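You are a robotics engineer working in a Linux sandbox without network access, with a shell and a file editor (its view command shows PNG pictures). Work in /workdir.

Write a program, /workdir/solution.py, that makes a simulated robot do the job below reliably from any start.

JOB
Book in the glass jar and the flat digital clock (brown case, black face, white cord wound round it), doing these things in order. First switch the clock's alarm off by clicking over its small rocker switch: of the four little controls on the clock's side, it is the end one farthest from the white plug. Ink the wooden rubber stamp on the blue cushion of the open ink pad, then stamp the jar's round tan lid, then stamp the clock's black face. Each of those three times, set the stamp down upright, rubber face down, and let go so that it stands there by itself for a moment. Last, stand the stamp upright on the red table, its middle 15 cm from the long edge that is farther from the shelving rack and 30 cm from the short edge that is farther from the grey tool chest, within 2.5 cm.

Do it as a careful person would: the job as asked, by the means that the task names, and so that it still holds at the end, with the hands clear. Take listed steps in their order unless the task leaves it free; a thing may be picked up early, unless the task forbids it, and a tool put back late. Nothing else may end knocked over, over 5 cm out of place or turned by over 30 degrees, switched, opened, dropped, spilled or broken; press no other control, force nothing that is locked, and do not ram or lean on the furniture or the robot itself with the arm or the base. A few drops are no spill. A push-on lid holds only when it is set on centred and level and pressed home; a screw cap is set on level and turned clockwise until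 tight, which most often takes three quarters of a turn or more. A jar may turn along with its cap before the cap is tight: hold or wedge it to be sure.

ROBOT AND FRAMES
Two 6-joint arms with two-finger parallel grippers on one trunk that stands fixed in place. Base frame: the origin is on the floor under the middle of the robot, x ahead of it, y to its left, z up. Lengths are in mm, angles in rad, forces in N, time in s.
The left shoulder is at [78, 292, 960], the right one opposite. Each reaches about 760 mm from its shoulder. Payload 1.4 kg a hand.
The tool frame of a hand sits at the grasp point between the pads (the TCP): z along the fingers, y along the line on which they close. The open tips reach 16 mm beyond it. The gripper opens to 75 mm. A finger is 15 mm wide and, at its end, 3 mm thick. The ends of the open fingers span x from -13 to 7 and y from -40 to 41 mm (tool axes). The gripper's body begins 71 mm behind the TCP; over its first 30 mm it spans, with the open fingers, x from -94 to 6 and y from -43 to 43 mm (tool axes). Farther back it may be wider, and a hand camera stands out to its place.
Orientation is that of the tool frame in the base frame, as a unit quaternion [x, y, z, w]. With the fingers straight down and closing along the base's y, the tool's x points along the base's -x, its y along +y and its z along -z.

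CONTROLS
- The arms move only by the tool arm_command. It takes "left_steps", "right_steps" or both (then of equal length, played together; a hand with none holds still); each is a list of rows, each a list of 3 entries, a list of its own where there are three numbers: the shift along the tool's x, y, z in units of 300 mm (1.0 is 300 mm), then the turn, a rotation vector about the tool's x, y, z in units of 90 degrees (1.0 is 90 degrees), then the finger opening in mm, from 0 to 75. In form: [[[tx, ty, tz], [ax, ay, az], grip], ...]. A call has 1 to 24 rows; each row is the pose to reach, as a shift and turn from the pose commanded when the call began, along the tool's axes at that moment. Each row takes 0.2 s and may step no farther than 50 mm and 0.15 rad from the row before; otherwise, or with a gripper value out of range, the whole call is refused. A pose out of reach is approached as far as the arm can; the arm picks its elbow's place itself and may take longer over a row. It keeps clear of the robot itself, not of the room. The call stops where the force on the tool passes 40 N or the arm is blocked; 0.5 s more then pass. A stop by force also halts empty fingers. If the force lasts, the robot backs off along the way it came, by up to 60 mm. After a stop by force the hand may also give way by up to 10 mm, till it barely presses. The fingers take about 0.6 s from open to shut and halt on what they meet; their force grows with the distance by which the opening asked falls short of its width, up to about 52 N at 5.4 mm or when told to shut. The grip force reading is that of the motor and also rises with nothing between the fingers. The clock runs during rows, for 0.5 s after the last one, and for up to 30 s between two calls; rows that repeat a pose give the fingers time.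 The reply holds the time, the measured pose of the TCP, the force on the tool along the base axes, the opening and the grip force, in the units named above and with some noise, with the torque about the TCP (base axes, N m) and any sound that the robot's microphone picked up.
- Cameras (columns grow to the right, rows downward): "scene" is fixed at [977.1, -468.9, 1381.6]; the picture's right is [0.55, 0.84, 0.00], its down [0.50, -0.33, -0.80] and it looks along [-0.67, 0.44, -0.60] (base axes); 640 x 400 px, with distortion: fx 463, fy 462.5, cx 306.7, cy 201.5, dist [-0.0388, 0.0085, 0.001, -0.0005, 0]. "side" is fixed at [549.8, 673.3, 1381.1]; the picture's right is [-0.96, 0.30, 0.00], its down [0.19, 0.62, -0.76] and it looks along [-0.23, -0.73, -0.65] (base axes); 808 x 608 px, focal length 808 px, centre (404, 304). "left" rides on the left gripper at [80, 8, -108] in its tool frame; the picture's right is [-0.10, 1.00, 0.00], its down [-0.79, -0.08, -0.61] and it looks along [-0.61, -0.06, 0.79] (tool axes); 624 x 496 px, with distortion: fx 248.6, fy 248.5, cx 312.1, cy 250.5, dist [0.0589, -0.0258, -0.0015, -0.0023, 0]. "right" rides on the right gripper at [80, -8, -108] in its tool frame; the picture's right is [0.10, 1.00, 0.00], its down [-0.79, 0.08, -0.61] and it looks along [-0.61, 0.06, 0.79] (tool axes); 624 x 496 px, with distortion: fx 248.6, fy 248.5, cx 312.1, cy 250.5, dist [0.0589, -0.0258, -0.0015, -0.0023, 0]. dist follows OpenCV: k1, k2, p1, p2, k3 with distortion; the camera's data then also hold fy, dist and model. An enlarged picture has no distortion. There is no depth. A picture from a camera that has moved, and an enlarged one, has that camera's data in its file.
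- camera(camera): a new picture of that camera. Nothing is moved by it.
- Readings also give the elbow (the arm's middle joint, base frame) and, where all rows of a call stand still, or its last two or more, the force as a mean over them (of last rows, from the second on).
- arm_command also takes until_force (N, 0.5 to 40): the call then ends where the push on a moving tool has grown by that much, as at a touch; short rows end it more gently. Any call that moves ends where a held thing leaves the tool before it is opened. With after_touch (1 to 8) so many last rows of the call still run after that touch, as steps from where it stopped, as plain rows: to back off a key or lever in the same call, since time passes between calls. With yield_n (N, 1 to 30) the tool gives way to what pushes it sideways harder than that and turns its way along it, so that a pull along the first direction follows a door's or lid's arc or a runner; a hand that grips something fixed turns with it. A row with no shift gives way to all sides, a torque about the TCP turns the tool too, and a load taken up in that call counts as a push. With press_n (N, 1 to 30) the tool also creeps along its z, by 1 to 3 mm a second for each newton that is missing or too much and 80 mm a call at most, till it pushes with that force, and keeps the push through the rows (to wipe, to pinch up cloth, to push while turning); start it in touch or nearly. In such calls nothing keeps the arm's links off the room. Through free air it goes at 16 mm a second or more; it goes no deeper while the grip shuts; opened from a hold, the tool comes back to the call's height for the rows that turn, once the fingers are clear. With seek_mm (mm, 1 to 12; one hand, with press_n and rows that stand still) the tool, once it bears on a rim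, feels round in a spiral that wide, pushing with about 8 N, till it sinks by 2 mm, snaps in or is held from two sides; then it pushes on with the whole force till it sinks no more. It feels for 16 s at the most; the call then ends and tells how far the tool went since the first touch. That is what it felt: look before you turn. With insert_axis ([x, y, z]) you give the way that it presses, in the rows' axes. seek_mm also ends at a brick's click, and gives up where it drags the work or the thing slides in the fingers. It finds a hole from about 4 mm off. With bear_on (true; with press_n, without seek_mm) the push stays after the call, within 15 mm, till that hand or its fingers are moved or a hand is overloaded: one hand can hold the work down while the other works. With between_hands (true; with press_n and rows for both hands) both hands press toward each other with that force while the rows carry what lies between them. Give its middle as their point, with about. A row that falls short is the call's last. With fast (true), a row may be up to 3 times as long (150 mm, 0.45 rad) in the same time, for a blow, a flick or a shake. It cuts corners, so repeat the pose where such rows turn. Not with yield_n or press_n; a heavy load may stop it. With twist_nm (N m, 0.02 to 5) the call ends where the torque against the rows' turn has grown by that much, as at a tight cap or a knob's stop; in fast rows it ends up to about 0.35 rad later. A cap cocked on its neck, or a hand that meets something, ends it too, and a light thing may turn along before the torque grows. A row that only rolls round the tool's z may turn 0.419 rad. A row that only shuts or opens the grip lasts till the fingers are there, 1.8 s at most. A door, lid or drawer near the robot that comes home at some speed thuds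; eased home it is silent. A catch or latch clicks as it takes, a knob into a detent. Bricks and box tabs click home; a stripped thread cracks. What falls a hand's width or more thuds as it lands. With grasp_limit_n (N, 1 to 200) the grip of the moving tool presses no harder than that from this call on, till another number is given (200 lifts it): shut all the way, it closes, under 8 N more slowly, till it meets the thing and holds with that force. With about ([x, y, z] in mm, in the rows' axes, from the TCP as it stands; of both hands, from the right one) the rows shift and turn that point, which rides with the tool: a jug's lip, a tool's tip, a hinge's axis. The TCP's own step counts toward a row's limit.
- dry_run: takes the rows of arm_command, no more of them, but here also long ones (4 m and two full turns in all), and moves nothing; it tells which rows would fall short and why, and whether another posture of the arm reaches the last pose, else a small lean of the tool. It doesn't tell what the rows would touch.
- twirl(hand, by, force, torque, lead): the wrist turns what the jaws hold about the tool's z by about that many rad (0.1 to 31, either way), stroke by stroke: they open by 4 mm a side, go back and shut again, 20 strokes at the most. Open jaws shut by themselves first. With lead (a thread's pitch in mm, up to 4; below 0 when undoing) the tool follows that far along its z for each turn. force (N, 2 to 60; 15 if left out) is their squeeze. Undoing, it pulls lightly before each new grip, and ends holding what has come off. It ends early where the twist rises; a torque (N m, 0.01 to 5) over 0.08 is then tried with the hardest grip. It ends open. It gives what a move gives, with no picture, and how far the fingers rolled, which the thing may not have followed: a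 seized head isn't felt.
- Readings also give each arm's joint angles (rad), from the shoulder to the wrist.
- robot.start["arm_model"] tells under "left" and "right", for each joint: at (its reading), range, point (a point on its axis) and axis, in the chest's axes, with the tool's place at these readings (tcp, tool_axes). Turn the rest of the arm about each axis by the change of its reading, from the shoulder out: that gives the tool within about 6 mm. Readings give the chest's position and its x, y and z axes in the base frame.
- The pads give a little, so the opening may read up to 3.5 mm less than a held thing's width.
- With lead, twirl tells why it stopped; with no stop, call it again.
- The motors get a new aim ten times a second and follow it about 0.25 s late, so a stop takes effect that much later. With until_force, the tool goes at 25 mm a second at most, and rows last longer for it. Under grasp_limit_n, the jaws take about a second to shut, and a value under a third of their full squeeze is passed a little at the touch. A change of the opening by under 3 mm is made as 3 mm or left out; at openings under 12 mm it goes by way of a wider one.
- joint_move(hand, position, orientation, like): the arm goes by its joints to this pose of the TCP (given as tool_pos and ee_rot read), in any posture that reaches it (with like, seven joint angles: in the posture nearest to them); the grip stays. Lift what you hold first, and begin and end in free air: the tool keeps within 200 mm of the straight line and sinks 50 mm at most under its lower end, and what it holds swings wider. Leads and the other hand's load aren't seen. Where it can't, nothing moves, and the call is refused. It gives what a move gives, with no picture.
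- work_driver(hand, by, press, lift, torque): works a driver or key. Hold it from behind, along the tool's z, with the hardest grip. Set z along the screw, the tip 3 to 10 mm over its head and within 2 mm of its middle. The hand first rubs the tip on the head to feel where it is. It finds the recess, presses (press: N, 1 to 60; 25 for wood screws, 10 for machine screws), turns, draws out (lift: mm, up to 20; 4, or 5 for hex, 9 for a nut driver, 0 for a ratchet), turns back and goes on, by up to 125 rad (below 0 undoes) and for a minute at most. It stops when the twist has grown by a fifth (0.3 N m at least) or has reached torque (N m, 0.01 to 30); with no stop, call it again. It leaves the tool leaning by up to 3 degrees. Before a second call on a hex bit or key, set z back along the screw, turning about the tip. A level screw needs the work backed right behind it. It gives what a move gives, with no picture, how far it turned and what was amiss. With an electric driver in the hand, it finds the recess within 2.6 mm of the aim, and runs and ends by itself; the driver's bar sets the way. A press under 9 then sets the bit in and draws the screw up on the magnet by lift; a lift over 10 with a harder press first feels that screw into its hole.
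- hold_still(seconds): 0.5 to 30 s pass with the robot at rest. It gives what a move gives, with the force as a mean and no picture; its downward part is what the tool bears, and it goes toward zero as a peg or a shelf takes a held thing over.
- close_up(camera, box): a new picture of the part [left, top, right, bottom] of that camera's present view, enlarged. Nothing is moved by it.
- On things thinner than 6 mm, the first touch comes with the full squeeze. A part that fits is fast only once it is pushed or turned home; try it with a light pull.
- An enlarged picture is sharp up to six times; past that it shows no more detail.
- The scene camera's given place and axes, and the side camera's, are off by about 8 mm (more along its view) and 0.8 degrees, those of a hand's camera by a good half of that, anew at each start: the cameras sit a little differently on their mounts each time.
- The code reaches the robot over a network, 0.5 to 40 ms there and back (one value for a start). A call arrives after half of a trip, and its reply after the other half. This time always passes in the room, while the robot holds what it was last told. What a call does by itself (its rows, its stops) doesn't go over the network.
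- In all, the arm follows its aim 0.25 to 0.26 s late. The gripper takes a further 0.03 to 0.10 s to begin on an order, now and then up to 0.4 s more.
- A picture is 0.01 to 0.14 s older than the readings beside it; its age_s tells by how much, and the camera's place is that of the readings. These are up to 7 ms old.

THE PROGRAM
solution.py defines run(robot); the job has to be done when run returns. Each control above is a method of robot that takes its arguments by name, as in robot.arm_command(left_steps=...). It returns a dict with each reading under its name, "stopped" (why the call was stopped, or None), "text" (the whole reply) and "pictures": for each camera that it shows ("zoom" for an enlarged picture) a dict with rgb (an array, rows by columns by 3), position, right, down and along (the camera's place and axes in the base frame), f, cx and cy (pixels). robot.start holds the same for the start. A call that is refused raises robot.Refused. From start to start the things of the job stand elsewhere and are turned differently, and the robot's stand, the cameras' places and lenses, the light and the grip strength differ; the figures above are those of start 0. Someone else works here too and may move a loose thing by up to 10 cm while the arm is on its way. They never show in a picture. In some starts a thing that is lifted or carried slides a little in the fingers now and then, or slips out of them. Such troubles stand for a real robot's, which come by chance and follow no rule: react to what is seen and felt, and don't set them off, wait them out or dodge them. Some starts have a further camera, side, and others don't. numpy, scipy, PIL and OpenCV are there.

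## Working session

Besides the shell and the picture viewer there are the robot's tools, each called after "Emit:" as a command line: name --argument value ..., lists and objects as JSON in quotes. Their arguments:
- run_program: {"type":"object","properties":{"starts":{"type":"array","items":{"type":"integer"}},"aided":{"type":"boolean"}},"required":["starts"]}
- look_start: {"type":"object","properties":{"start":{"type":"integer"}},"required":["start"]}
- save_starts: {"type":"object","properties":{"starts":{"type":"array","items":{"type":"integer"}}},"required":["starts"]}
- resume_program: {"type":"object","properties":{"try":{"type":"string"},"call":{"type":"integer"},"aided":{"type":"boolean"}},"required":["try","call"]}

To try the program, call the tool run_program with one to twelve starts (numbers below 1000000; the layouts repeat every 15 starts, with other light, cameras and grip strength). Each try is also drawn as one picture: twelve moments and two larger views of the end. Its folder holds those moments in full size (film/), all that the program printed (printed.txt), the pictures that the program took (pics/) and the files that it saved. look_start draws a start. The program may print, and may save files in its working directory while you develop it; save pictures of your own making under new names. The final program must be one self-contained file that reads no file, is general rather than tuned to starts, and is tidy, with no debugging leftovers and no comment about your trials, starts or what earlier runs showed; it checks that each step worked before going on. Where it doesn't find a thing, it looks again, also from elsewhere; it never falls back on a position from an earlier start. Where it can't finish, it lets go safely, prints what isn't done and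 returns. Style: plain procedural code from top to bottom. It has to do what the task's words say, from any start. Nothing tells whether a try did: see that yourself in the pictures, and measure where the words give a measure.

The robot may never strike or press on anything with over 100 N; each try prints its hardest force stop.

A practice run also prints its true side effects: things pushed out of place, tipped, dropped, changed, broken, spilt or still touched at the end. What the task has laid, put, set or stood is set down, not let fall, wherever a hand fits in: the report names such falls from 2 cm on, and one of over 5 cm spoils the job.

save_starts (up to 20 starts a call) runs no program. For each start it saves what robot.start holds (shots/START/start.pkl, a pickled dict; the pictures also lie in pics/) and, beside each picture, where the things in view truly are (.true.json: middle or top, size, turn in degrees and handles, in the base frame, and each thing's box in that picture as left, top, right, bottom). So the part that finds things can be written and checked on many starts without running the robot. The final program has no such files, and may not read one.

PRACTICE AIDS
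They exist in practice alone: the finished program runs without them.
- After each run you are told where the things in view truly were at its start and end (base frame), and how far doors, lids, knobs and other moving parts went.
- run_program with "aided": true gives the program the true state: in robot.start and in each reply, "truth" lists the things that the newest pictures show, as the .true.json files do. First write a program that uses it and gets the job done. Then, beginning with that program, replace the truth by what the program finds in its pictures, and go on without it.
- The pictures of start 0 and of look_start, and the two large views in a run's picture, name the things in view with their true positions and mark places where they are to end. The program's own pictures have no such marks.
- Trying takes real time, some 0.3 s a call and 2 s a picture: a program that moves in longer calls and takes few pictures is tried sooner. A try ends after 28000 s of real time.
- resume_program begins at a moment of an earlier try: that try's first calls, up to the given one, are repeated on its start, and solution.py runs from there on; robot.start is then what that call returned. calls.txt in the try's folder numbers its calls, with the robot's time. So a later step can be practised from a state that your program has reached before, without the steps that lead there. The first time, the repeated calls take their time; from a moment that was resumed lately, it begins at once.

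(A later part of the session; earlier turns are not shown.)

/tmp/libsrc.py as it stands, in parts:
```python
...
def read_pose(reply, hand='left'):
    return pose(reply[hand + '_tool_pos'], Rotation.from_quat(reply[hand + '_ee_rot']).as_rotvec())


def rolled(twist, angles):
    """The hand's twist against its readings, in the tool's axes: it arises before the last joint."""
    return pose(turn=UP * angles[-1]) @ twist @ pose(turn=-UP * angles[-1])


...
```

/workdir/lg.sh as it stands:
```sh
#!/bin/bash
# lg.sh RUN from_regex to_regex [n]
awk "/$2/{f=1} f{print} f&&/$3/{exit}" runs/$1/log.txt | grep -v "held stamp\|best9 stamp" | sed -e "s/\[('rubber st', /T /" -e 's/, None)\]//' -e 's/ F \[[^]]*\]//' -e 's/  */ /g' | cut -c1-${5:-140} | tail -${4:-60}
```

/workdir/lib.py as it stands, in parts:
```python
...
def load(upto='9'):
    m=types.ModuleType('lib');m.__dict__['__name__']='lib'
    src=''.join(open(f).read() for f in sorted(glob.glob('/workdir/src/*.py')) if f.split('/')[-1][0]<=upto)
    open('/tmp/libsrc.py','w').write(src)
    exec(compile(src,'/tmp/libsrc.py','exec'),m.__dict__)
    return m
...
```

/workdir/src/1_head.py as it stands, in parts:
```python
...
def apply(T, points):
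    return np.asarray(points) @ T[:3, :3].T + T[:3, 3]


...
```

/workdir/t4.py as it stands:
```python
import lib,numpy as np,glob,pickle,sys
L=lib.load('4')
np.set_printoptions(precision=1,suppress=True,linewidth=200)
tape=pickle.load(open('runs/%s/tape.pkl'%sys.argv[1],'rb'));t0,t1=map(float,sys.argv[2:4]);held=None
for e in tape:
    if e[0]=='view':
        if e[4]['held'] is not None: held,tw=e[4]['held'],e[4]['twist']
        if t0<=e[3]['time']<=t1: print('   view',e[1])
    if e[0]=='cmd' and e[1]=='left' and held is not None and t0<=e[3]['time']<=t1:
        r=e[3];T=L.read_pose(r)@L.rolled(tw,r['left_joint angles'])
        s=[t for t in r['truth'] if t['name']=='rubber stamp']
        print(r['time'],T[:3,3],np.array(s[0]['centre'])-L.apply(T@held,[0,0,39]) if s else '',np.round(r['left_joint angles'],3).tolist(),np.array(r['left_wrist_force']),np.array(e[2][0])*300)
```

Emit:
run_program --starts '[1,3,9,10,11,13]' --aided true

```text
start 1: the program ran to its end; ended at 291 s after 178 calls; force stops 0; side effects: none; picture: runs/016_start1/film.png
truly, at the start (base frame, mm): alarm switch middle [469.0, -100.0, 786.0], turned to 12.0 degrees (shut -12.0, open 12.0); rubber stamp middle [495.0, 142.0, 799.0], turned -135.0 degrees; ink pad top [457.0, 20.0, 774.0], turned 70.0 degrees; lid middle [608.0, 170.0, 837.0], turned -135.0 degrees; digital clock middle [586.0, -161.0, 785.0], turned -135.0 degrees; red table top [1115.0, 386.0, 760.0], turned -135.0 degrees; alarm set button middle [493.0, -78.0, 786.0], slid to -0.0 (shut 0.0, open 2.0); minute button middle [513.0, -58.0, 786.0], slid to -0.0 (shut 0.0, open 2.0); clock plug middle [544.0, -62.0, 814.0], turned -42.0 degrees; ink pad middle [423.0, 33.0, 768.0],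 turned 70.0 degrees; hour button middle [537.0, -34.0, 786.0], slid to -0.0 (shut 0.0, open 2.0); clock cord middle [562.0, -140.0, 792.0]; frosted glass jar middle [608.0, 170.0, 797.0], turned -135.0 degrees; number 6 strip outlet middle [616.0, 7.0, 789.0], slid to -0.0 (shut 0.0, open 0.0); flash rate dial middle [684.0, -149.0, 838.0], turned to 0.0 degrees (shut 0.0, open 270.0); number 3 strip outlet middle [663.0, -28.0, 789.0], slid to -0.0 (shut 0.0, open 0.0)
truly, at the end (base frame, mm): alarm switch middle [470.0, -100.0, 786.0], turned to -12.0 degrees (shut -12.0, open 12.0); rubber stamp middle [525.0, 258.0, 799.0], turned -100.0 degrees; ink pad top [457.0, 20.0, 774.0], turned 70.0 degrees; lid middle [608.0, 170.0, 837.0], turned -135.0 degrees; digital clock middle [586.0, -161.0, 785.0], turned -135.0 degrees; red table top [1115.0, 386.0, 760.0], turned -135.0 degrees; ink pad middle [423.0, 33.0, 768.0], turned 70.0 degrees; frosted glass jar middle [608.0, 170.0, 797.0], turned -135.0 degrees; hour button middle [537.0, -35.0, 786.0], slid to -0.0 (shut 0.0, open 2.0); minute button middle [513.0, -59.0, 786.0], slid to -0.0 (shut 0.0, open 2.0); clock plug middle [544.0, -62.0, 814.0], turned -42.0 degrees; alarm set button middle [493.0, -78.0, 786.0], slid to -0.0 (shut 0.0, open 2.0); number 6 strip outlet middle [616.0, 7.0, 789.0], slid to -0.0 (shut 0.0, open 0.0); number 5 strip outlet middle [659.0, 64.0, 789.0], slid to -0.0 (shut 0.0, open 0.0); number 4 strip outlet middle [702.0, 121.0, 789.0], slid to -0.0 (shut 0.0, open 0.0); power strip middle [684.0, 49.0, 779.0], turned -127.0 degrees
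truly, parts that move: alarm switch turns from -12 (shut) to 12 (open) degrees: 12 at the start, -12 to 12 on the way, -12 at the end; alarm set button slides from 0 (shut) to 2 (open) mm: -0 at the start, -0 to -0 on the way, -0 at the end; minute button slides from 0 (shut) to 2 (open) mm: -0 at the start, -0 to -0 on the way, -0 at the end; hour button slides from 0 (shut) to 2 (open) mm: -0 at the start, -0 to -0 on the way, -0 at the end; number 6 strip outlet slides from 0 (shut) to 0 (open) mm: -0 at the start, -0 to -0 on the way, -0 at the end; flash rate dial turns from 0 (shut) to 270 (open) degrees: 0 at the start, 0 to 0 on the way, 0 at the end; number 3 strip outlet slides from 0 (shut) to 0 (open) mm: -0 at the start, -0 to -0 on the way, -0 at the end; number 5 strip outlet slides from 0 (shut) to 0 (open) mm: -0 at the start, -0 to -0 on the way, -0 at the end
Done.

start 3: the program ran to its end; ended at 780 s after 485 calls; force stops 0; side effects: none; picture: runs/016_start3/film.png
truly, at the start (base frame, mm): alarm switch middle [505.0, -136.0, 786.0], turned to 12.0 degrees (shut -12.0, open 12.0); rubber stamp middle [530.0, 106.0, 799.0], turned -135.0 degrees; ink pad top [425.0, 18.0, 774.0], turned -138.0 degrees; lid middle [643.0, 134.0, 837.0], turned -135.0 degrees; digital clock middle [621.0, -196.0, 785.0], turned -135.0 degrees; red table top [1150.0, 350.0, 760.0], turned -135.0 degrees; ink pad middle [449.0, -9.0, 768.0], turned -138.0 degrees; alarm set button middle [528.0, -114.0, 786.0], slid to -0.0 (shut 0.0, open 2.0); frosted glass jar middle [643.0, 134.0, 797.0], turned -135.0 degrees; clock plug middle [579.0, -97.0, 814.0], turned -42.0 degrees
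truly, at the end (base frame, mm): alarm switch middle [505.0, -135.0, 786.0], turned to -12.0 degrees (shut -12.0, open 12.0); rubber stamp middle [458.0, 206.0, 799.0], turned -96.0 degrees; ink pad top [425.0, 18.0, 774.0], turned -139.0 degrees; lid middle [643.0, 134.0, 837.0], turned -135.0 degrees; digital clock middle [621.0, -196.0, 785.0], turned -135.0 degrees; red table top [1150.0, 350.0, 760.0], turned -135.0 degrees; ink pad middle [449.0, -9.0, 768.0], turned -139.0 degrees; frosted glass jar middle [643.0, 134.0, 797.0], turned -135.0 degrees; hour button middle [572.0, -70.0, 786.0], slid to -0.0 (shut 0.0, open 2.0); number 5 strip outlet middle [694.0, 29.0, 789.0], slid to -0.0 (shut 0.0, open 0.0); minute button middle [548.0, -94.0, 786.0], slid to -0.0 (shut 0.0, open 2.0); number 6 strip outlet middle [652.0, -29.0, 789.0], slid to -0.0 (shut 0.0, open 0.0); clock plug middle [579.0, -97.0, 814.0], turned -47.0 degrees; number 4 strip outlet middle [737.0, 86.0, 789.0], slid to -0.0 (shut 0.0, open 0.0); alarm set button middle [528.0, -114.0, 786.0], slid to -0.0 (shut 0.0, open 2.0); power strip middle [719.0, 14.0, 779.0], turned -127.0 degrees
truly, parts that move: alarm switch turns from -12 (shut) to 12 (open) degrees: 12 at the start, -12 to 12 on the way, -12 at the end; alarm set button slides from 0 (shut) to 2 (open) mm: -0 at the start, -0 to -0 on the way, -0 at the end; number 6 strip outlet slides from 0 (shut) to 0 (open) mm: -0 at the start, -0 to -0 on the way, -0 at the end; number 5 strip outlet slides from 0 (shut) to 0 (open) mm: -0 at the start, -0 to -0 on the way, -0 at the end; number 3 strip outlet slides from 0 (shut) to 0 (open) mm: -0 at the start, -0 to -0 on the way, -0 at the end; number 4 strip outlet slides from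 0 (shut) to 0 (open) mm: -0 at the start, -0 to -0 on the way, -0 at the end; hour button slides from 0 (shut) to 2 (open) mm: -0 at the start, -0 to -0 on the way, -0 at the end; minute button slides from 0 (shut) to 2 (open) mm: -0 at the start, -0 to -0 on the way, -0 at the end
Stopped: the stamp does not come to stand on the clock. Not done: stamp the clock's face; stand the stamp on the table.

start 9: the program ran to its end; ended at 576 s after 374 calls; force stops 0; side effects: none; picture: runs/016_start9/film.png
truly, at the start (base frame, mm): alarm switch middle [434.0, -65.0, 786.0], turned to 12.0 degrees (shut -12.0, open 12.0); rubber stamp middle [460.0, 177.0, 799.0], turned -135.0 degrees; ink pad top [353.0, 213.0, 774.0], turned 103.0 degrees; lid middle [573.0, 205.0, 837.0], turned -135.0 degrees; digital clock middle [551.0, -126.0, 785.0], turned -135.0 degrees; red table top [1079.0, 421.0, 760.0], turned -135.0 degrees; ink pad middle [318.0, 205.0, 768.0], turned 103.0 degrees; clock cord middle [527.0, -105.0, 792.0]; alarm set button middle [457.0, -43.0, 786.0], slid to -0.0 (shut 0.0, open 2.0); upright masking tape strip middle [686.0, -284.0, 862.0], turned -132.0 degrees; clock plug middle [509.0, -27.0, 814.0], turned -42.0 degrees; minute button middle [477.0, -23.0, 786.0], slid to -0.0 (shut 0.0, open 2.0); front right parts drawer middle [710.0, -294.0, 839.0], slid to -0.0 (shut 0.0, open 115.0); long slanted masking tape strip middle [705.0, -261.0, 829.0], turned -132.0 degrees; flash rate dial middle [649.0, -113.0, 838.0], turned to 0.0 degrees (shut 0.0, open 270.0); hour button middle [502.0, 1.0, 786.0], slid to -0.0 (shut 0.0, open 2.0)
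truly, at the end (base frame, mm): alarm switch middle [434.0, -65.0, 786.0], turned to -12.0 degrees (shut -12.0, open 12.0); rubber stamp middle [422.0, 70.0, 799.0], turned -121.0 degrees; ink pad top [353.0, 213.0, 774.0], turned 103.0 degrees; lid middle [573.0, 205.0, 837.0], turned -135.0 degrees; digital clock middle [551.0, -126.0, 785.0], turned -135.0 degrees; red table top [1079.0, 421.0, 760.0], turned -135.0 degrees; ink pad middle [318.0, 205.0, 768.0], turned 103.0 degrees; minute button middle [477.0, -23.0, 786.0], slid to -0.0 (shut 0.0, open 2.0); hour button middle [501.0, 1.0, 786.0], slid to -0.0 (shut 0.0, open 2.0); clock plug middle [508.0, -27.0, 814.0], turned -42.0 degrees; alarm set button middle [457.0, -43.0, 786.0], slid to -0.0 (shut 0.0, open 2.0); number 6 strip outlet middle [581.0, 42.0, 789.0], slid to -0.0 (shut 0.0, open 0.0); frosted glass jar middle [573.0, 205.0, 797.0], turned -135.0 degrees; number 5 strip outlet middle [624.0, 99.0, 789.0], slid to -0.0 (shut 0.0, open 0.0); clock cord middle [527.0, -105.0, 792.0]; number 3 strip outlet middle [627.0, 7.0, 789.0], slid to -0.0 (shut 0.0, open 0.0)
truly, parts that move: alarm switch turns from -12 (shut) to 12 (open) degrees: 12 at the start, -12 to 12 on the way, -12 at the end; alarm set button slides from 0 (shut) to 2 (open) mm: -0 at the start, -0 to -0 on the way, -0 at the end; minute button slides from 0 (shut) to 2 (open) mm: -0 at the start, -0 to -0 on the way, -0 at the end; front right parts drawer slides from 0 (shut) to 115 (open) mm: -0 at the start, -0 to -0 on the way, -0 at the end; flash rate dial turns from 0 (shut) to 270 (open) degrees: 0 at the start, 0 to 0 on the way, 0 at the end; hour button slides from 0 (shut) to 2 (open) mm: -0 at the start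, -0 to -0 on the way, -0 at the end; number 6 strip outlet slides from 0 (shut) to 0 (open) mm: -0 at the start, -0 to -0 on the way, -0 at the end; number 5 strip outlet slides from 0 (shut) to 0 (open) mm: -0 at the start, -0 to -0 on the way, -0 at the end
Stopped: the stamp does not come to stand on the table. Not done: stand the stamp on the table.

start 10: the program ran to its end; ended at 282 s after 175 calls; force stops 0; side effects: none; picture: runs/016_start10/film.png
truly, at the start (base frame, mm): alarm switch middle [434.0, -136.0, 786.0], turned to 12.0 degrees (shut -12.0, open 12.0); rubber stamp middle [460.0, 106.0, 799.0], turned -135.0 degrees; ink pad top [367.0, 69.0, 774.0], turned 131.0 degrees; lid middle [573.0, 134.0, 837.0], turned -135.0 degrees; digital clock middle [551.0, -196.0, 785.0], turned -135.0 degrees; red table top [1079.0, 350.0, 760.0], turned -135.0 degrees; ink pad middle [340.0, 45.0, 768.0], turned 131.0 degrees; frosted glass jar middle [573.0, 134.0, 797.0], turned -135.0 degrees; hour button middle [502.0, -70.0, 786.0], slid to -0.0 (shut 0.0, open 2.0); minute button middle [477.0, -94.0, 786.0], slid to -0.0 (shut 0.0, open 2.0); clock plug middle [509.0, -97.0, 814.0], turned -42.0 degrees; alarm set button middle [457.0, -114.0, 786.0], slid to -0.0 (shut 0.0, open 2.0); number 6 strip outlet middle [581.0, -29.0, 789.0], slid to -0.0 (shut 0.0, open 0.0); number 5 strip outlet middle [624.0, 29.0, 789.0], slid to -0.0 (shut 0.0, open 0.0); number 4 strip outlet middle [666.0, 86.0, 789.0], slid to -0.0 (shut 0.0, open 0.0); clock cord middle [527.0, -176.0, 792.0]
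truly, at the end (base frame, mm): alarm switch middle [434.0, -135.0, 786.0], turned to -12.0 degrees (shut -12.0, open 12.0); rubber stamp middle [494.0, 218.0, 799.0], turned 81.0 degrees; ink pad top [367.0, 69.0, 774.0], turned 131.0 degrees; lid middle [573.0, 134.0, 837.0], turned -135.0 degrees; digital clock middle [551.0, -196.0, 785.0], turned -135.0 degrees; red table top [1079.0, 350.0, 760.0], turned -135.0 degrees; ink pad middle [340.0, 45.0, 768.0], turned 131.0 degrees; frosted glass jar middle [573.0, 134.0, 797.0], turned -135.0 degrees; hour button middle [502.0, -70.0, 786.0], slid to -0.0 (shut 0.0, open 2.0); minute button middle [477.0, -94.0, 786.0], slid to -0.0 (shut 0.0, open 2.0); clock plug middle [509.0, -97.0, 814.0], turned -42.0 degrees; alarm set button middle [457.0, -114.0, 786.0], slid to -0.0 (shut 0.0, open 2.0); number 6 strip outlet middle [581.0, -29.0, 789.0], slid to -0.0 (shut 0.0, open 0.0); number 5 strip outlet middle [624.0, 29.0, 789.0], slid to -0.0 (shut 0.0, open 0.0); number 4 strip outlet middle [666.0, 86.0, 789.0], slid to -0.0 (shut 0.0, open 0.0); clock cord middle [527.0, -176.0, 792.0]
truly, parts that move: alarm switch turns from -12 (shut) to 12 (open) degrees: 12 at the start, -12 to 12 on the way, -12 at the end; hour button slides from 0 (shut) to 2 (open) mm: -0 at the start, -0 to -0 on the way, -0 at the end; minute button slides from 0 (shut) to 2 (open) mm: -0 at the start, -0 to -0 on the way, -0 at the end; alarm set button slides from 0 (shut) to 2 (open) mm: -0 at the start, -0 to -0 on the way, -0 at the end; number 6 strip outlet slides from 0 (shut) to 0 (open) mm: -0 at the start, -0 to -0 on the way, -0 at the end; number 5 strip outlet slides from 0 (shut) to 0 (open) mm: -0 at the start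, -0 to -0 on the way, -0 at the end; number 4 strip outlet slides from 0 (shut) to 0 (open) mm: -0 at the start, -0 to -0 on the way, -0 at the end; number 3 strip outlet slides from 0 (shut) to 0 (open) mm: -0 at the start, -0 to -0 on the way, -0 at the end
Done.

start 11: the program ran to its end; ended at 301 s after 190 calls; force stops 0; side effects: none; picture: runs/016_start11/film.png
truly, at the start (base frame, mm): alarm switch middle [434.0, -65.0, 786.0], turned to 12.0 degrees (shut -12.0, open 12.0); rubber stamp middle [460.0, 177.0, 799.0], turned -135.0 degrees; ink pad top [295.0, 120.0, 774.0], turned -128.0 degrees; lid middle [573.0, 205.0, 837.0], turned -135.0 degrees; digital clock middle [551.0, -126.0, 785.0], turned -135.0 degrees; red table top [1079.0, 421.0, 760.0], turned -135.0 degrees; ink pad middle [324.0, 98.0, 768.0], turned -128.0 degrees; minute button middle [477.0, -23.0, 786.0], slid to -0.0 (shut 0.0, open 2.0); alarm set button middle [457.0, -43.0, 786.0], slid to -0.0 (shut 0.0, open 2.0); hour button middle [502.0, 1.0, 786.0], slid to -0.0 (shut 0.0, open 2.0); frosted glass jar middle [573.0, 205.0, 797.0], turned -135.0 degrees; clock plug middle [509.0, -27.0, 814.0], turned -42.0 degrees; number 6 strip outlet middle [581.0, 42.0, 789.0], slid to -0.0 (shut 0.0, open 0.0); number 5 strip outlet middle [624.0, 99.0, 789.0], slid to -0.0 (shut 0.0, open 0.0); clock cord middle [527.0, -105.0, 792.0]; upright masking tape strip middle [686.0, -284.0, 862.0], turned -132.0 degrees
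truly, at the end (base frame, mm): alarm switch middle [435.0, -65.0, 786.0], turned to -12.0 degrees (shut -12.0, open 12.0); rubber stamp middle [492.0, 296.0, 799.0], turned -99.0 degrees; ink pad top [295.0, 120.0, 774.0], turned -128.0 degrees; lid middle [573.0, 205.0, 837.0], turned -135.0 degrees; digital clock middle [551.0, -126.0, 785.0], turned -135.0 degrees; red table top [1079.0, 421.0, 760.0], turned -135.0 degrees; ink pad middle [324.0, 98.0, 768.0], turned -128.0 degrees; frosted glass jar middle [573.0, 205.0, 797.0], turned -135.0 degrees; hour button middle [502.0, 1.0, 786.0], slid to -0.0 (shut 0.0, open 2.0); minute button middle [477.0, -23.0, 786.0], slid to -0.0 (shut 0.0, open 2.0); clock plug middle [508.0, -27.0, 814.0], turned -42.0 degrees; alarm set button middle [458.0, -43.0, 786.0], slid to -0.0 (shut 0.0, open 2.0); number 6 strip outlet middle [581.0, 42.0, 789.0], slid to -0.0 (shut 0.0, open 0.0); number 5 strip outlet middle [624.0, 99.0, 789.0], slid to -0.0 (shut 0.0, open 0.0); number 4 strip outlet middle [666.0, 157.0, 789.0], slid to -0.0 (shut 0.0, open 0.0); power strip middle [649.0, 84.0, 779.0], turned -127.0 degrees
truly, parts that move: alarm switch turns from -12 (shut) to 12 (open) degrees: 12 at the start, -12 to 12 on the way, -12 at the end; minute button slides from 0 (shut) to 2 (open) mm: -0 at the start, -0 to -0 on the way, -0 at the end; alarm set button slides from 0 (shut) to 2 (open) mm: -0 at the start, -0 to -0 on the way, -0 at the end; hour button slides from 0 (shut) to 2 (open) mm: -0 at the start, -0 to -0 on the way, -0 at the end; number 6 strip outlet slides from 0 (shut) to 0 (open) mm: -0 at the start, -0 to -0 on the way, -0 at the end; number 5 strip outlet slides from 0 (shut) to 0 (open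) mm: -0 at the start, -0 to -0 on the way, -0 at the end; number 3 strip outlet slides from 0 (shut) to 0 (open) mm: -0 at the start, -0 to -0 on the way, -0 at the end; flash rate dial turns from 0 (shut) to 270 (open) degrees: 0 at the start, 0 to 0 on the way, 0 at the end
Done.

start 13: the program ran to its end; ended at 291 s after 184 calls; force stops 0; side effects: none; picture: runs/016_start13/film.png
truly, at the start (base frame, mm): alarm switch middle [434.0, -136.0, 786.0], turned to 12.0 degrees (shut -12.0, open 12.0); rubber stamp middle [460.0, 106.0, 799.0], turned -135.0 degrees; ink pad top [328.0, 78.0, 774.0], turned -166.0 degrees; lid middle [573.0, 134.0, 837.0], turned -135.0 degrees; digital clock middle [551.0, -196.0, 785.0], turned -135.0 degrees; red table top [1079.0, 351.0, 760.0], turned -135.0 degrees; ink pad middle [337.0, 43.0, 768.0], turned -166.0 degrees; alarm set button middle [457.0, -113.0, 786.0], slid to -0.0 (shut 0.0, open 2.0); clock plug middle [509.0, -97.0, 814.0], turned -42.0 degrees; frosted glass jar middle [573.0, 134.0, 797.0], turned -135.0 degrees; number 6 strip outlet middle [581.0, -29.0, 789.0], slid to -0.0 (shut 0.0, open 0.0); clock cord middle [527.0, -176.0, 792.0]; number 5 strip outlet middle [624.0, 29.0, 789.0], slid to -0.0 (shut 0.0, open 0.0)
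truly, at the end (base frame, mm): alarm switch middle [434.0, -135.0, 786.0], turned to -12.0 degrees (shut -12.0, open 12.0); rubber stamp middle [490.0, 221.0, 799.0], turned -99.0 degrees; ink pad top [328.0, 78.0, 774.0], turned -166.0 degrees; lid middle [573.0, 134.0, 837.0], turned -135.0 degrees; digital clock middle [551.0, -196.0, 785.0], turned -135.0 degrees; red table top [1079.0, 351.0, 760.0], turned -135.0 degrees; ink pad middle [337.0, 43.0, 768.0], turned -166.0 degrees; frosted glass jar middle [573.0, 134.0, 797.0], turned -135.0 degrees; hour button middle [501.0, -70.0, 786.0], slid to -0.0 (shut 0.0, open 2.0); minute button middle [477.0, -94.0, 786.0], slid to -0.0 (shut 0.0, open 2.0); clock plug middle [508.0, -97.0, 814.0], turned -42.0 degrees; alarm set button middle [457.0, -113.0, 786.0], slid to -0.0 (shut 0.0, open 2.0); number 6 strip outlet middle [581.0, -29.0, 789.0], slid to -0.0 (shut 0.0, open 0.0); number 5 strip outlet middle [624.0, 29.0, 789.0], slid to -0.0 (shut 0.0, open 0.0); number 4 strip outlet middle [666.0, 86.0, 789.0], slid to -0.0 (shut 0.0, open 0.0); clock cord middle [526.0, -176.0, 792.0]
truly, parts that move: alarm switch turns from -12 (shut) to 12 (open) degrees: 12 at the start, -12 to 12 on the way, -12 at the end; alarm set button slides from 0 (shut) to 2 (open) mm: -0 at the start, -0 to -0 on the way, -0 at the end; number 6 strip outlet slides from 0 (shut) to 0 (open) mm: -0 at the start, -0 to -0 on the way, -0 at the end; number 5 strip outlet slides from 0 (shut) to 0 (open) mm: -0 at the start, -0 to -0 on the way, -0 at the end; number 4 strip outlet slides from 0 (shut) to 0 (open) mm: -0 at the start, -0 to -0 on the way, -0 at the end; number 3 strip outlet slides from 0 (shut) to 0 (open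) mm: -0 at the start, -0 to -0 on the way, -0 at the end; number 2 strip outlet slides from 0 (shut) to 0 (open) mm: -0 at the start, -0 to -0 on the way, -0 at the end; hour button slides from 0 (shut) to 2 (open) mm: -0 at the start, -0 to -0 on the way, -0 at the end
Done.
```

```bash
cd /workdir; python3 sm.py 016 800
```

```text
start1 t 291.3 R0.76/0.43 click@12 R0.49/0.69 pad[-1. -3. 2.5] jar[ 2.2 -1.4 -2.3] clock[-1.8 -5.8 -0.2] table[ 2.3 -2. -3.9] M0.45 [ 5.4 -0.4 -4.1] true 4 1
start3 t 779.8 R0.74/0.42 click@6 R0.42/0.54 pad[ 1.8 -5.2 2.1] jar[ 4.3 0.2 -1.7] <LOST clock t215.4> <NOT SET clock True t215.4> !!['left hand out of reach, (t218.4) <FOUND clock t226.3> <LOST clock t234.3> <NOT SET clock True t234.3> !!['left hand out of reach, (t234.3) !!['left hand out of reach, (t236.8) <FOUND clock t245.3> <ASIDE t245.3> <NOT lowered [15.8 14.2 13.4 12.4 9.9 8. 5.9 3.6 0.6 -1.3 -3.9 -7. t267.4> <NOT SET aside True t267.4> <ASIDE t327.4> <NOT lowered [12.4 10.8 7.5 6.6 2.9 2.3 0. -2.3 -4.4 -7.4 -9.1] t346.0> <NOT SET aside True t346.0> <ASIDE t487.5> <ASIDE t528.7> <NOT lowered [16.6 13.3 10.5 10. 8.3 5.4 3. 0.6 -1.9 -4.6 -6.5 -8.9] t548.7> <NOT SET aside True t548.7> !!['left hand out of reach, (t574.3) !!['left hand out of reach, (t577.6) <Traceback (most recent call last): t774.
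start9 t 575.5 <MOVED clock (541.9 -141.4 770.3 yaw 43.7 lean 0.0) (528.0 -141.2 789.6 yaw 44.5 t31.6> R0.74/0.45 click@6 R0.53/0.68 pad[-2.2 -5.6 2.1] jar[-0.8 -0.5 -0.4] clock[-0.1 -2.9 1.4] <NOT SET table True t289.1> <NOT SET table True t311.9> <NOT SET table True t332.0> <NOT SET table True t354.7> <NOT SET table True t374.4> <NOT SET table True t394.4> <NOT SET table True t414.5> <NOT SET table True t436.8> <NOT SET table True t456.5> <NOT SET table True t476.5> <NOT SET table True t498.7> <NOT SET table True t518.0> <Traceback (most recent call last): t522.0> <RuntimeError: the stamp does not come to stand on the table t522.0> <NOT SET aside True t541.9>
start10 t 282.1 R0.68/0.41 click@6 R0.4/0.47 pad[-0.2 -0.7 -0.9] jar[ 1.7 -0.1 -1.7] clock[-1.1 -6. -1.4] table[ 1.6 -2.8 3.4] M0.45 [-2.9 -2.5 1. ] true 4 -6
start11 t 300.7 R0.81/0.48 click@8 R0.44/0.6 pad[ 0.5 -6. 1.1] jar[ 0.6 0.5 -1.1] clock[-1. -9. 0.5] table[ 2.6 -2.1 -4.2] M0.45 [ 9.8 -1.2 -3.9] true 8 1
start13 t 291.0 R0.71/0.39 click@6 R0.41/0.53 pad[ 1. -2.7 1.3] jar[ 3.4 2.6 -1.9] clock[-2.2 -2.3 0.1] table[1.9 3. 1.7] M0.45 [-1.2 0.7 -0.2] true 3 -1
```

```bash
cd /workdir && ./lg.sh 016_start11 "TRY clock" "STOOD" 24 135; echo; ./lg.sh 016_start3 "TRY clock" "NOT SET" 16 135; grep -h "^hand\|^survey" runs/016_start9/log.txt runs/016_start3/log.txt | cut -c1-300
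```

```text
 movel 11 (498.0 -85.3 877.0 yaw -39.2 lean 38.6) err [ 0.1 -0.1 -0.5] [ 0.1 -0.3 -0.4] w 30.2 el 1.02 t 229.5 # 139
 look 35 # 140
 in hand: knob [-0.4 -0. -6. ] axis [-38.3 -0.5] w 30.2 T [492.0, -91.0, 861.0], -136.0, 1
 near clock (558.3 -121.9 756.5 yaw 45.3 lean 0.8) 364 0.61
 movel 3 (499.2 -85.8 874.0 yaw -39.8 lean 38.5) err [ 0. -0.8 2.3] [ 0.2 -0.2 0.3] w 30.2 el 0.99 t 230.9 # 141
 movel 3 (499.6 -86.3 873.8 yaw -39.8 lean 38.4) err [-0.7 -0.6 1.3] [-0. -0. 0.1] w 30.2 el 0.99 t 232.1 # 142
 movel 3 (499.5 -86.4 872.6 yaw -39.8 lean 38.3) err [-0.6 -0.2 -0.3] [0. 0.1 0.3] w 30.2 el 0.99 t 233.2 # 143
 movel 3 (499.5 -86.3 869.8 yaw -39.7 lean 38.2) err [ 0.4 -0.9 1.2] [-0.3 0. -0.1] w 30.2 el 1.0 t 234.3 # 144
 movel 3 (499.9 -86.6 868.5 yaw -39.7 lean 38.3) err [ 0.7 -0.7 2. ] [-0.4 -0.2 -0. ] w 30.2 el 1.0 t 235.5 # 145
 movel 3 (500.2 -86.6 868.0 yaw -39.7 lean 38.5) err [-0.5 0. -2.9] [ 0.2 0.4 -0. ] w 30.2 el 1.0 t 236.6 # 146
 movel 3 (499.8 -86.3 862.6 yaw -39.7 lean 38.2) err [-0.9 0.2 0. ] [ 0.2 0.4 -0. ] w 30.2 el 1.0 t 237.8 # 147
 movel 3 (499.5 -86.1 860.1 yaw -39.8 lean 38.1) err [ 1.2 -0.8 1.4] [ 0. -0.3 -0.4] w 30.2 el 1.01 t 238.9 # 148
 movel 3 (500.2 -86.4 859.0 yaw -40.0 lean 38.3) err [ 3.8 -2.7 2.1] [-0.7 -1. 0.1] w 30.2 el 1.02 t 240.1 # 149
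 lowered [16.5 16.3 15.1 12.3 11. 10.5 5.1 2.6 1.5 1.1] [ 3.6 -3.8 2.4]
 look 36 # 150
 in hand: knob [-0. -0.5 -5.8] axis [-38.1 -0.5] w 30.2 T [497.0, -97.0, 846.0], -137.0, 1
 near clock (559.2 -120.1 756.4 yaw 45.6 lean 0.7) 376 0.59
 release at [-1. -6.7 0.7] T [497.0, -97.0, 846.0], -137.0, 1
 grip 75 74.9 0.0 at [502.4 -87.8 858. ]
 movel 11 (471.4 -61.1 908.5 yaw -40.0 lean 39.0) err [ 1.6 -0. -10.4] [0.6 0.5 0. ] w 74.9 el 1.23 t 244.2 # 152
 look 37 # 154
 near stamp (502.2 -88.4 804.4 yaw 43.9 lean 0.4) 67 0.74
 near clock (557.7 -119.0 756.8 yaw 45.5 lean 0.5) 439 0.69
STOOD clock [-1. -9. 0.5] T [497.0, -96.0, 845.0], -137.0, 0, None), ('digital c', [551.0, -126.0, 785.0], -135.0, 0

 movel 7 (654.6 134.0 922.2 yaw -24.8 lean 59.8) err [-1.2 0.1 -1.3] [0.2 0.7 0. ] w 29.9 el 1.29 t 207.8 # 123
 look 32 # 124
 in hand: knob [-0.6 0.1 -6.9] axis [-58.7 0.1] w 29.9 T [645.0, 134.0, 912.0], -120.0, 1
 travel 1 [3]
 movel 18 (518.4 -110.7 920.5 yaw -40.5 lean 58.7) err [ 2.9 2.4 14.9] [-0.5 -1.9 -0.2] w 29.9 el 1.31 t 212.1 # 125
 look 33 # 126
 in hand: knob [-0.3 0.1 -6.6] axis [-58.2 -0.1] w 29.9 T [512.0, -111.0, 924.0], -135.0, 1
 near clock (633.7 -195.6 753.9 yaw 44.4 lean 0.7) 142 0.62
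 travel 1 [1]
 movel 12 (577.4 -160.4 874.6 yaw -40.1 lean 58.2) err [ 1. -2.8 1.2] [ 0.2 -0.1 -0.1] w 29.9 el 0.45 t 215.4 # 127
 look 34 # 128
 in hand: knob [-0.6 0. -6.6] axis [-57.9 -0. ] w 29.9 T [575.0, -172.0, 892.0], -135.0, 2
 near clock (635.0 -196.2 752.5 yaw 43.9 lean 0.1) 24 0.06
 best4 clock (718.7 18.7 758.4 yaw -80.3 lean 0.1) 40 0.31
LOST clock
NOT SET clock True
hand [0.5 7.2 0.9] 764.58 0.94 [ 1.6 -2.8  5.9  0.5  2.5  0.3 -1.8  0.2 -6.2]
hand [-0.6 -0.6 -0.1] 770.3 0.98 [ 0.1 -3.4  7.4 -2.1  3.8  1.8  1.9 -0.4 -9.3]
survey {'stamp': '(454.9 163.8 770.3 yaw 43.2 lean 0.0)', 'jar': '(567.6 189.9 770.3 yaw 1.5 lean 0.0)', 'pad': '(350.1 202.1 770.3 yaw 101.8 lean 0.0)', 'table': '(169.0 177.3 770.3 yaw 43.9 lean 0.0)', 'clock': '(541.9 -141.4 770.3 yaw 43.7 lean 0.0)'}
hand [-0.1 -3.  -1.3] 759.07 0.97 [ 2.3  0.6 -2.1 -2.2  1.  -3.1 -0.2 -1.5  5.2]
hand [ 0.2 -0.7  0. ] 759.91 0.99 [ 2.1  0.4 -2.3 -2.6  1.6 -2.6  0.6 -2.   4.9]
survey {'jar': '(646.0 141.7 759.9 yaw 2.0 lean 0.0)', 'stamp': '(531.8 114.7 759.9 yaw 43.2 lean 0.0)', 'pad': '(427.1 31.5 759.9 yaw 40.9 lean 0.0)', 'table': '(244.7 126.8 759.9 yaw 44.5 lean 0.0)', 'clock': '(619.3 -187.1 759.9 yaw 43.7 lean 0.0)'}
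```

```bash
cd /workdir && python3 t4.py 016_start3 211 240 | cut -c1-150; cat > t5.py <<'E'
"""jumps of (truth - reading) of the held stamp between successive commands"""
import lib,numpy as np,glob,pickle,sys
L=lib.load('4')
np.set_printoptions(precision=1,suppress=True,linewidth=200)
R=[]
for d in sorted(glob.glob('runs/%s*'%sys.argv[1])):
    tape=pickle.load(open(d+'/tape.pkl','rb'));held=None;S=[];prev=None
    for e in tape:
        if e[0]=='view': held,tw=e[4]['held'],e[4]['twist']
        if e[0]=='cmd' and e[1]=='left':
            r=e[3];q=np.array(r['left_joint angles']);dq=q-prev if prev is not None else 0*q;prev=q
            if held is not None and 20<r['left_grip_width']<45:
                T=L.read_pose(r)@L.rolled(tw,q);s=[t for t in r['truth'] if t['name']=='rubber stamp']
                if s: S.append((r['time'],(np.array(s[0]['centre'])-L.apply(T@held,[0,0,39]))[2],q[3],dq[3],dq[1],np.linalg.norm(e[2][0])*300))
    S=np.array(S)
    for i in range(2,len(S)-2):
        dev=S[i,1]-np.median(S[max(0,i-2):i+3,1]);R.append(abs(dev))
        if abs(dev)>5: print(d[9:],'t%.0f dev %.0f elbow %.2f dq3 %.2f dq1 %.2f D %.0f'%(S[i,0],dev,*S[i,2:]))
print(len(R),np.percentile(R,[50,90,99]))
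E
python3 t5.py 016 | tail -32
```

```text
212.1 [ 521.3 -108.3  935.4] [-10.1  -3.5   8. ] [0.735, 0.716, 0.0, 1.314, 0.12, 1.602, -0.023] [-3.7  4.1 -0.3] [   6.1 -279.1  -13.1]
   view 33
215.4 [ 578.4 -163.2  875.8] [  0.9 -12.6  34.6] [0.737, 1.292, 0.0, 0.445, 0.456, 1.602, -0.003] [ 1.7 -0.8  0.7] [ 8.7 -4.3 97.3]
   view 34
218.4 [ 576.5 -160.9  889.2] [-11.3  -0.8   4.5] [0.737, 1.314, 0.0, 0.339, 0.55, 1.602, -0.003] [-1.2  1.3 -0.9] [-20.3   0.6 -14.5]
219.6 [ 577.9 -161.9  903.4] [-9.  -3.6  5.4] [0.737, 1.302, 0.0, 0.321, 0.557, 1.602, -0.003] [-1.8  2.7 -0.7] [-11.1  -0.2  -4.5]
222.2 [ 559.1 -145.3  921.2] [-13.4   1.2 -12.7] [0.737, 1.107, 0.0, 0.602, 0.527, 1.602, -0.005] [ 1.1 -1.4 -3.5] [-26.7   1.2 -43. ]
226.3 [ 430.1   76.8 1006.3] [ -2.9 -10.1  -0.7] [0.541, 0.649, 0.0, 0.84, 1.417, 1.564, -0.009] [ 4.2 -2.1  1.4] [  90.5   87.3 -240.4]
   view 35
230.8 [ 519.  -104.8  933.6] [-5.  -6.6  7.9] [0.728, 0.723, 0.0, 1.285, 0.183, 1.587, -0.009] [-2.7  4.  -0.2] [-148.  -110.4  123.1]
   view 36
234.3 [ 574.4 -160.   853.3] [ 10.6 -20.3  61.1] [0.735, 1.375, 0.0, 0.332, 0.538, 1.593, -0.007] [ 5.3 -3.9 -2. ] [  1.   -4.4 100.6]
   view 37
236.8 [ 579.4 -164.6  900.6] [-12.7   0.1 -28.9] [0.737, 1.326, 0.0, 0.288, 0.559, 1.593, -0.007] [-2.4  3.9  1.3] [-19.5   0.5 -15.6]
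238.4 [ 572.6 -158.6  877.8] [-5.1 -6.7  6.4] [0.737, 1.353, 0.0, 0.284, 0.6, 1.599, -0.009] [-0.4 -0.3 -0.5] [22.2 -0.3  7. ]
start3 t215 dev 28 elbow 0.45 dq3 -0.87 dq1 0.58 D 98
start3 t222 dev -17 elbow 0.60 dq3 0.28 dq1 -0.20 D 51
start3 t226 dev -6 elbow 0.84 dq3 0.24 dq1 -0.46 D 271
start3 t231 dev 9 elbow 1.28 dq3 0.44 dq1 0.07 D 222
start3 t234 dev 55 elbow 0.33 dq3 -0.95 dq1 0.65 D 101
start3 t237 dev -35 elbow 0.29 dq3 -0.04 dq1 -0.05 D 25
start3 t238 dev 8 elbow 0.28 dq3 -0.00 dq1 0.03 D 23
start3 t241 dev -20 elbow 0.83 dq3 0.54 dq1 -0.39 D 82
start3 t245 dev -8 elbow 0.82 dq3 -0.01 dq1 -0.31 D 247
582 [0.2 0.9 8.5]
```

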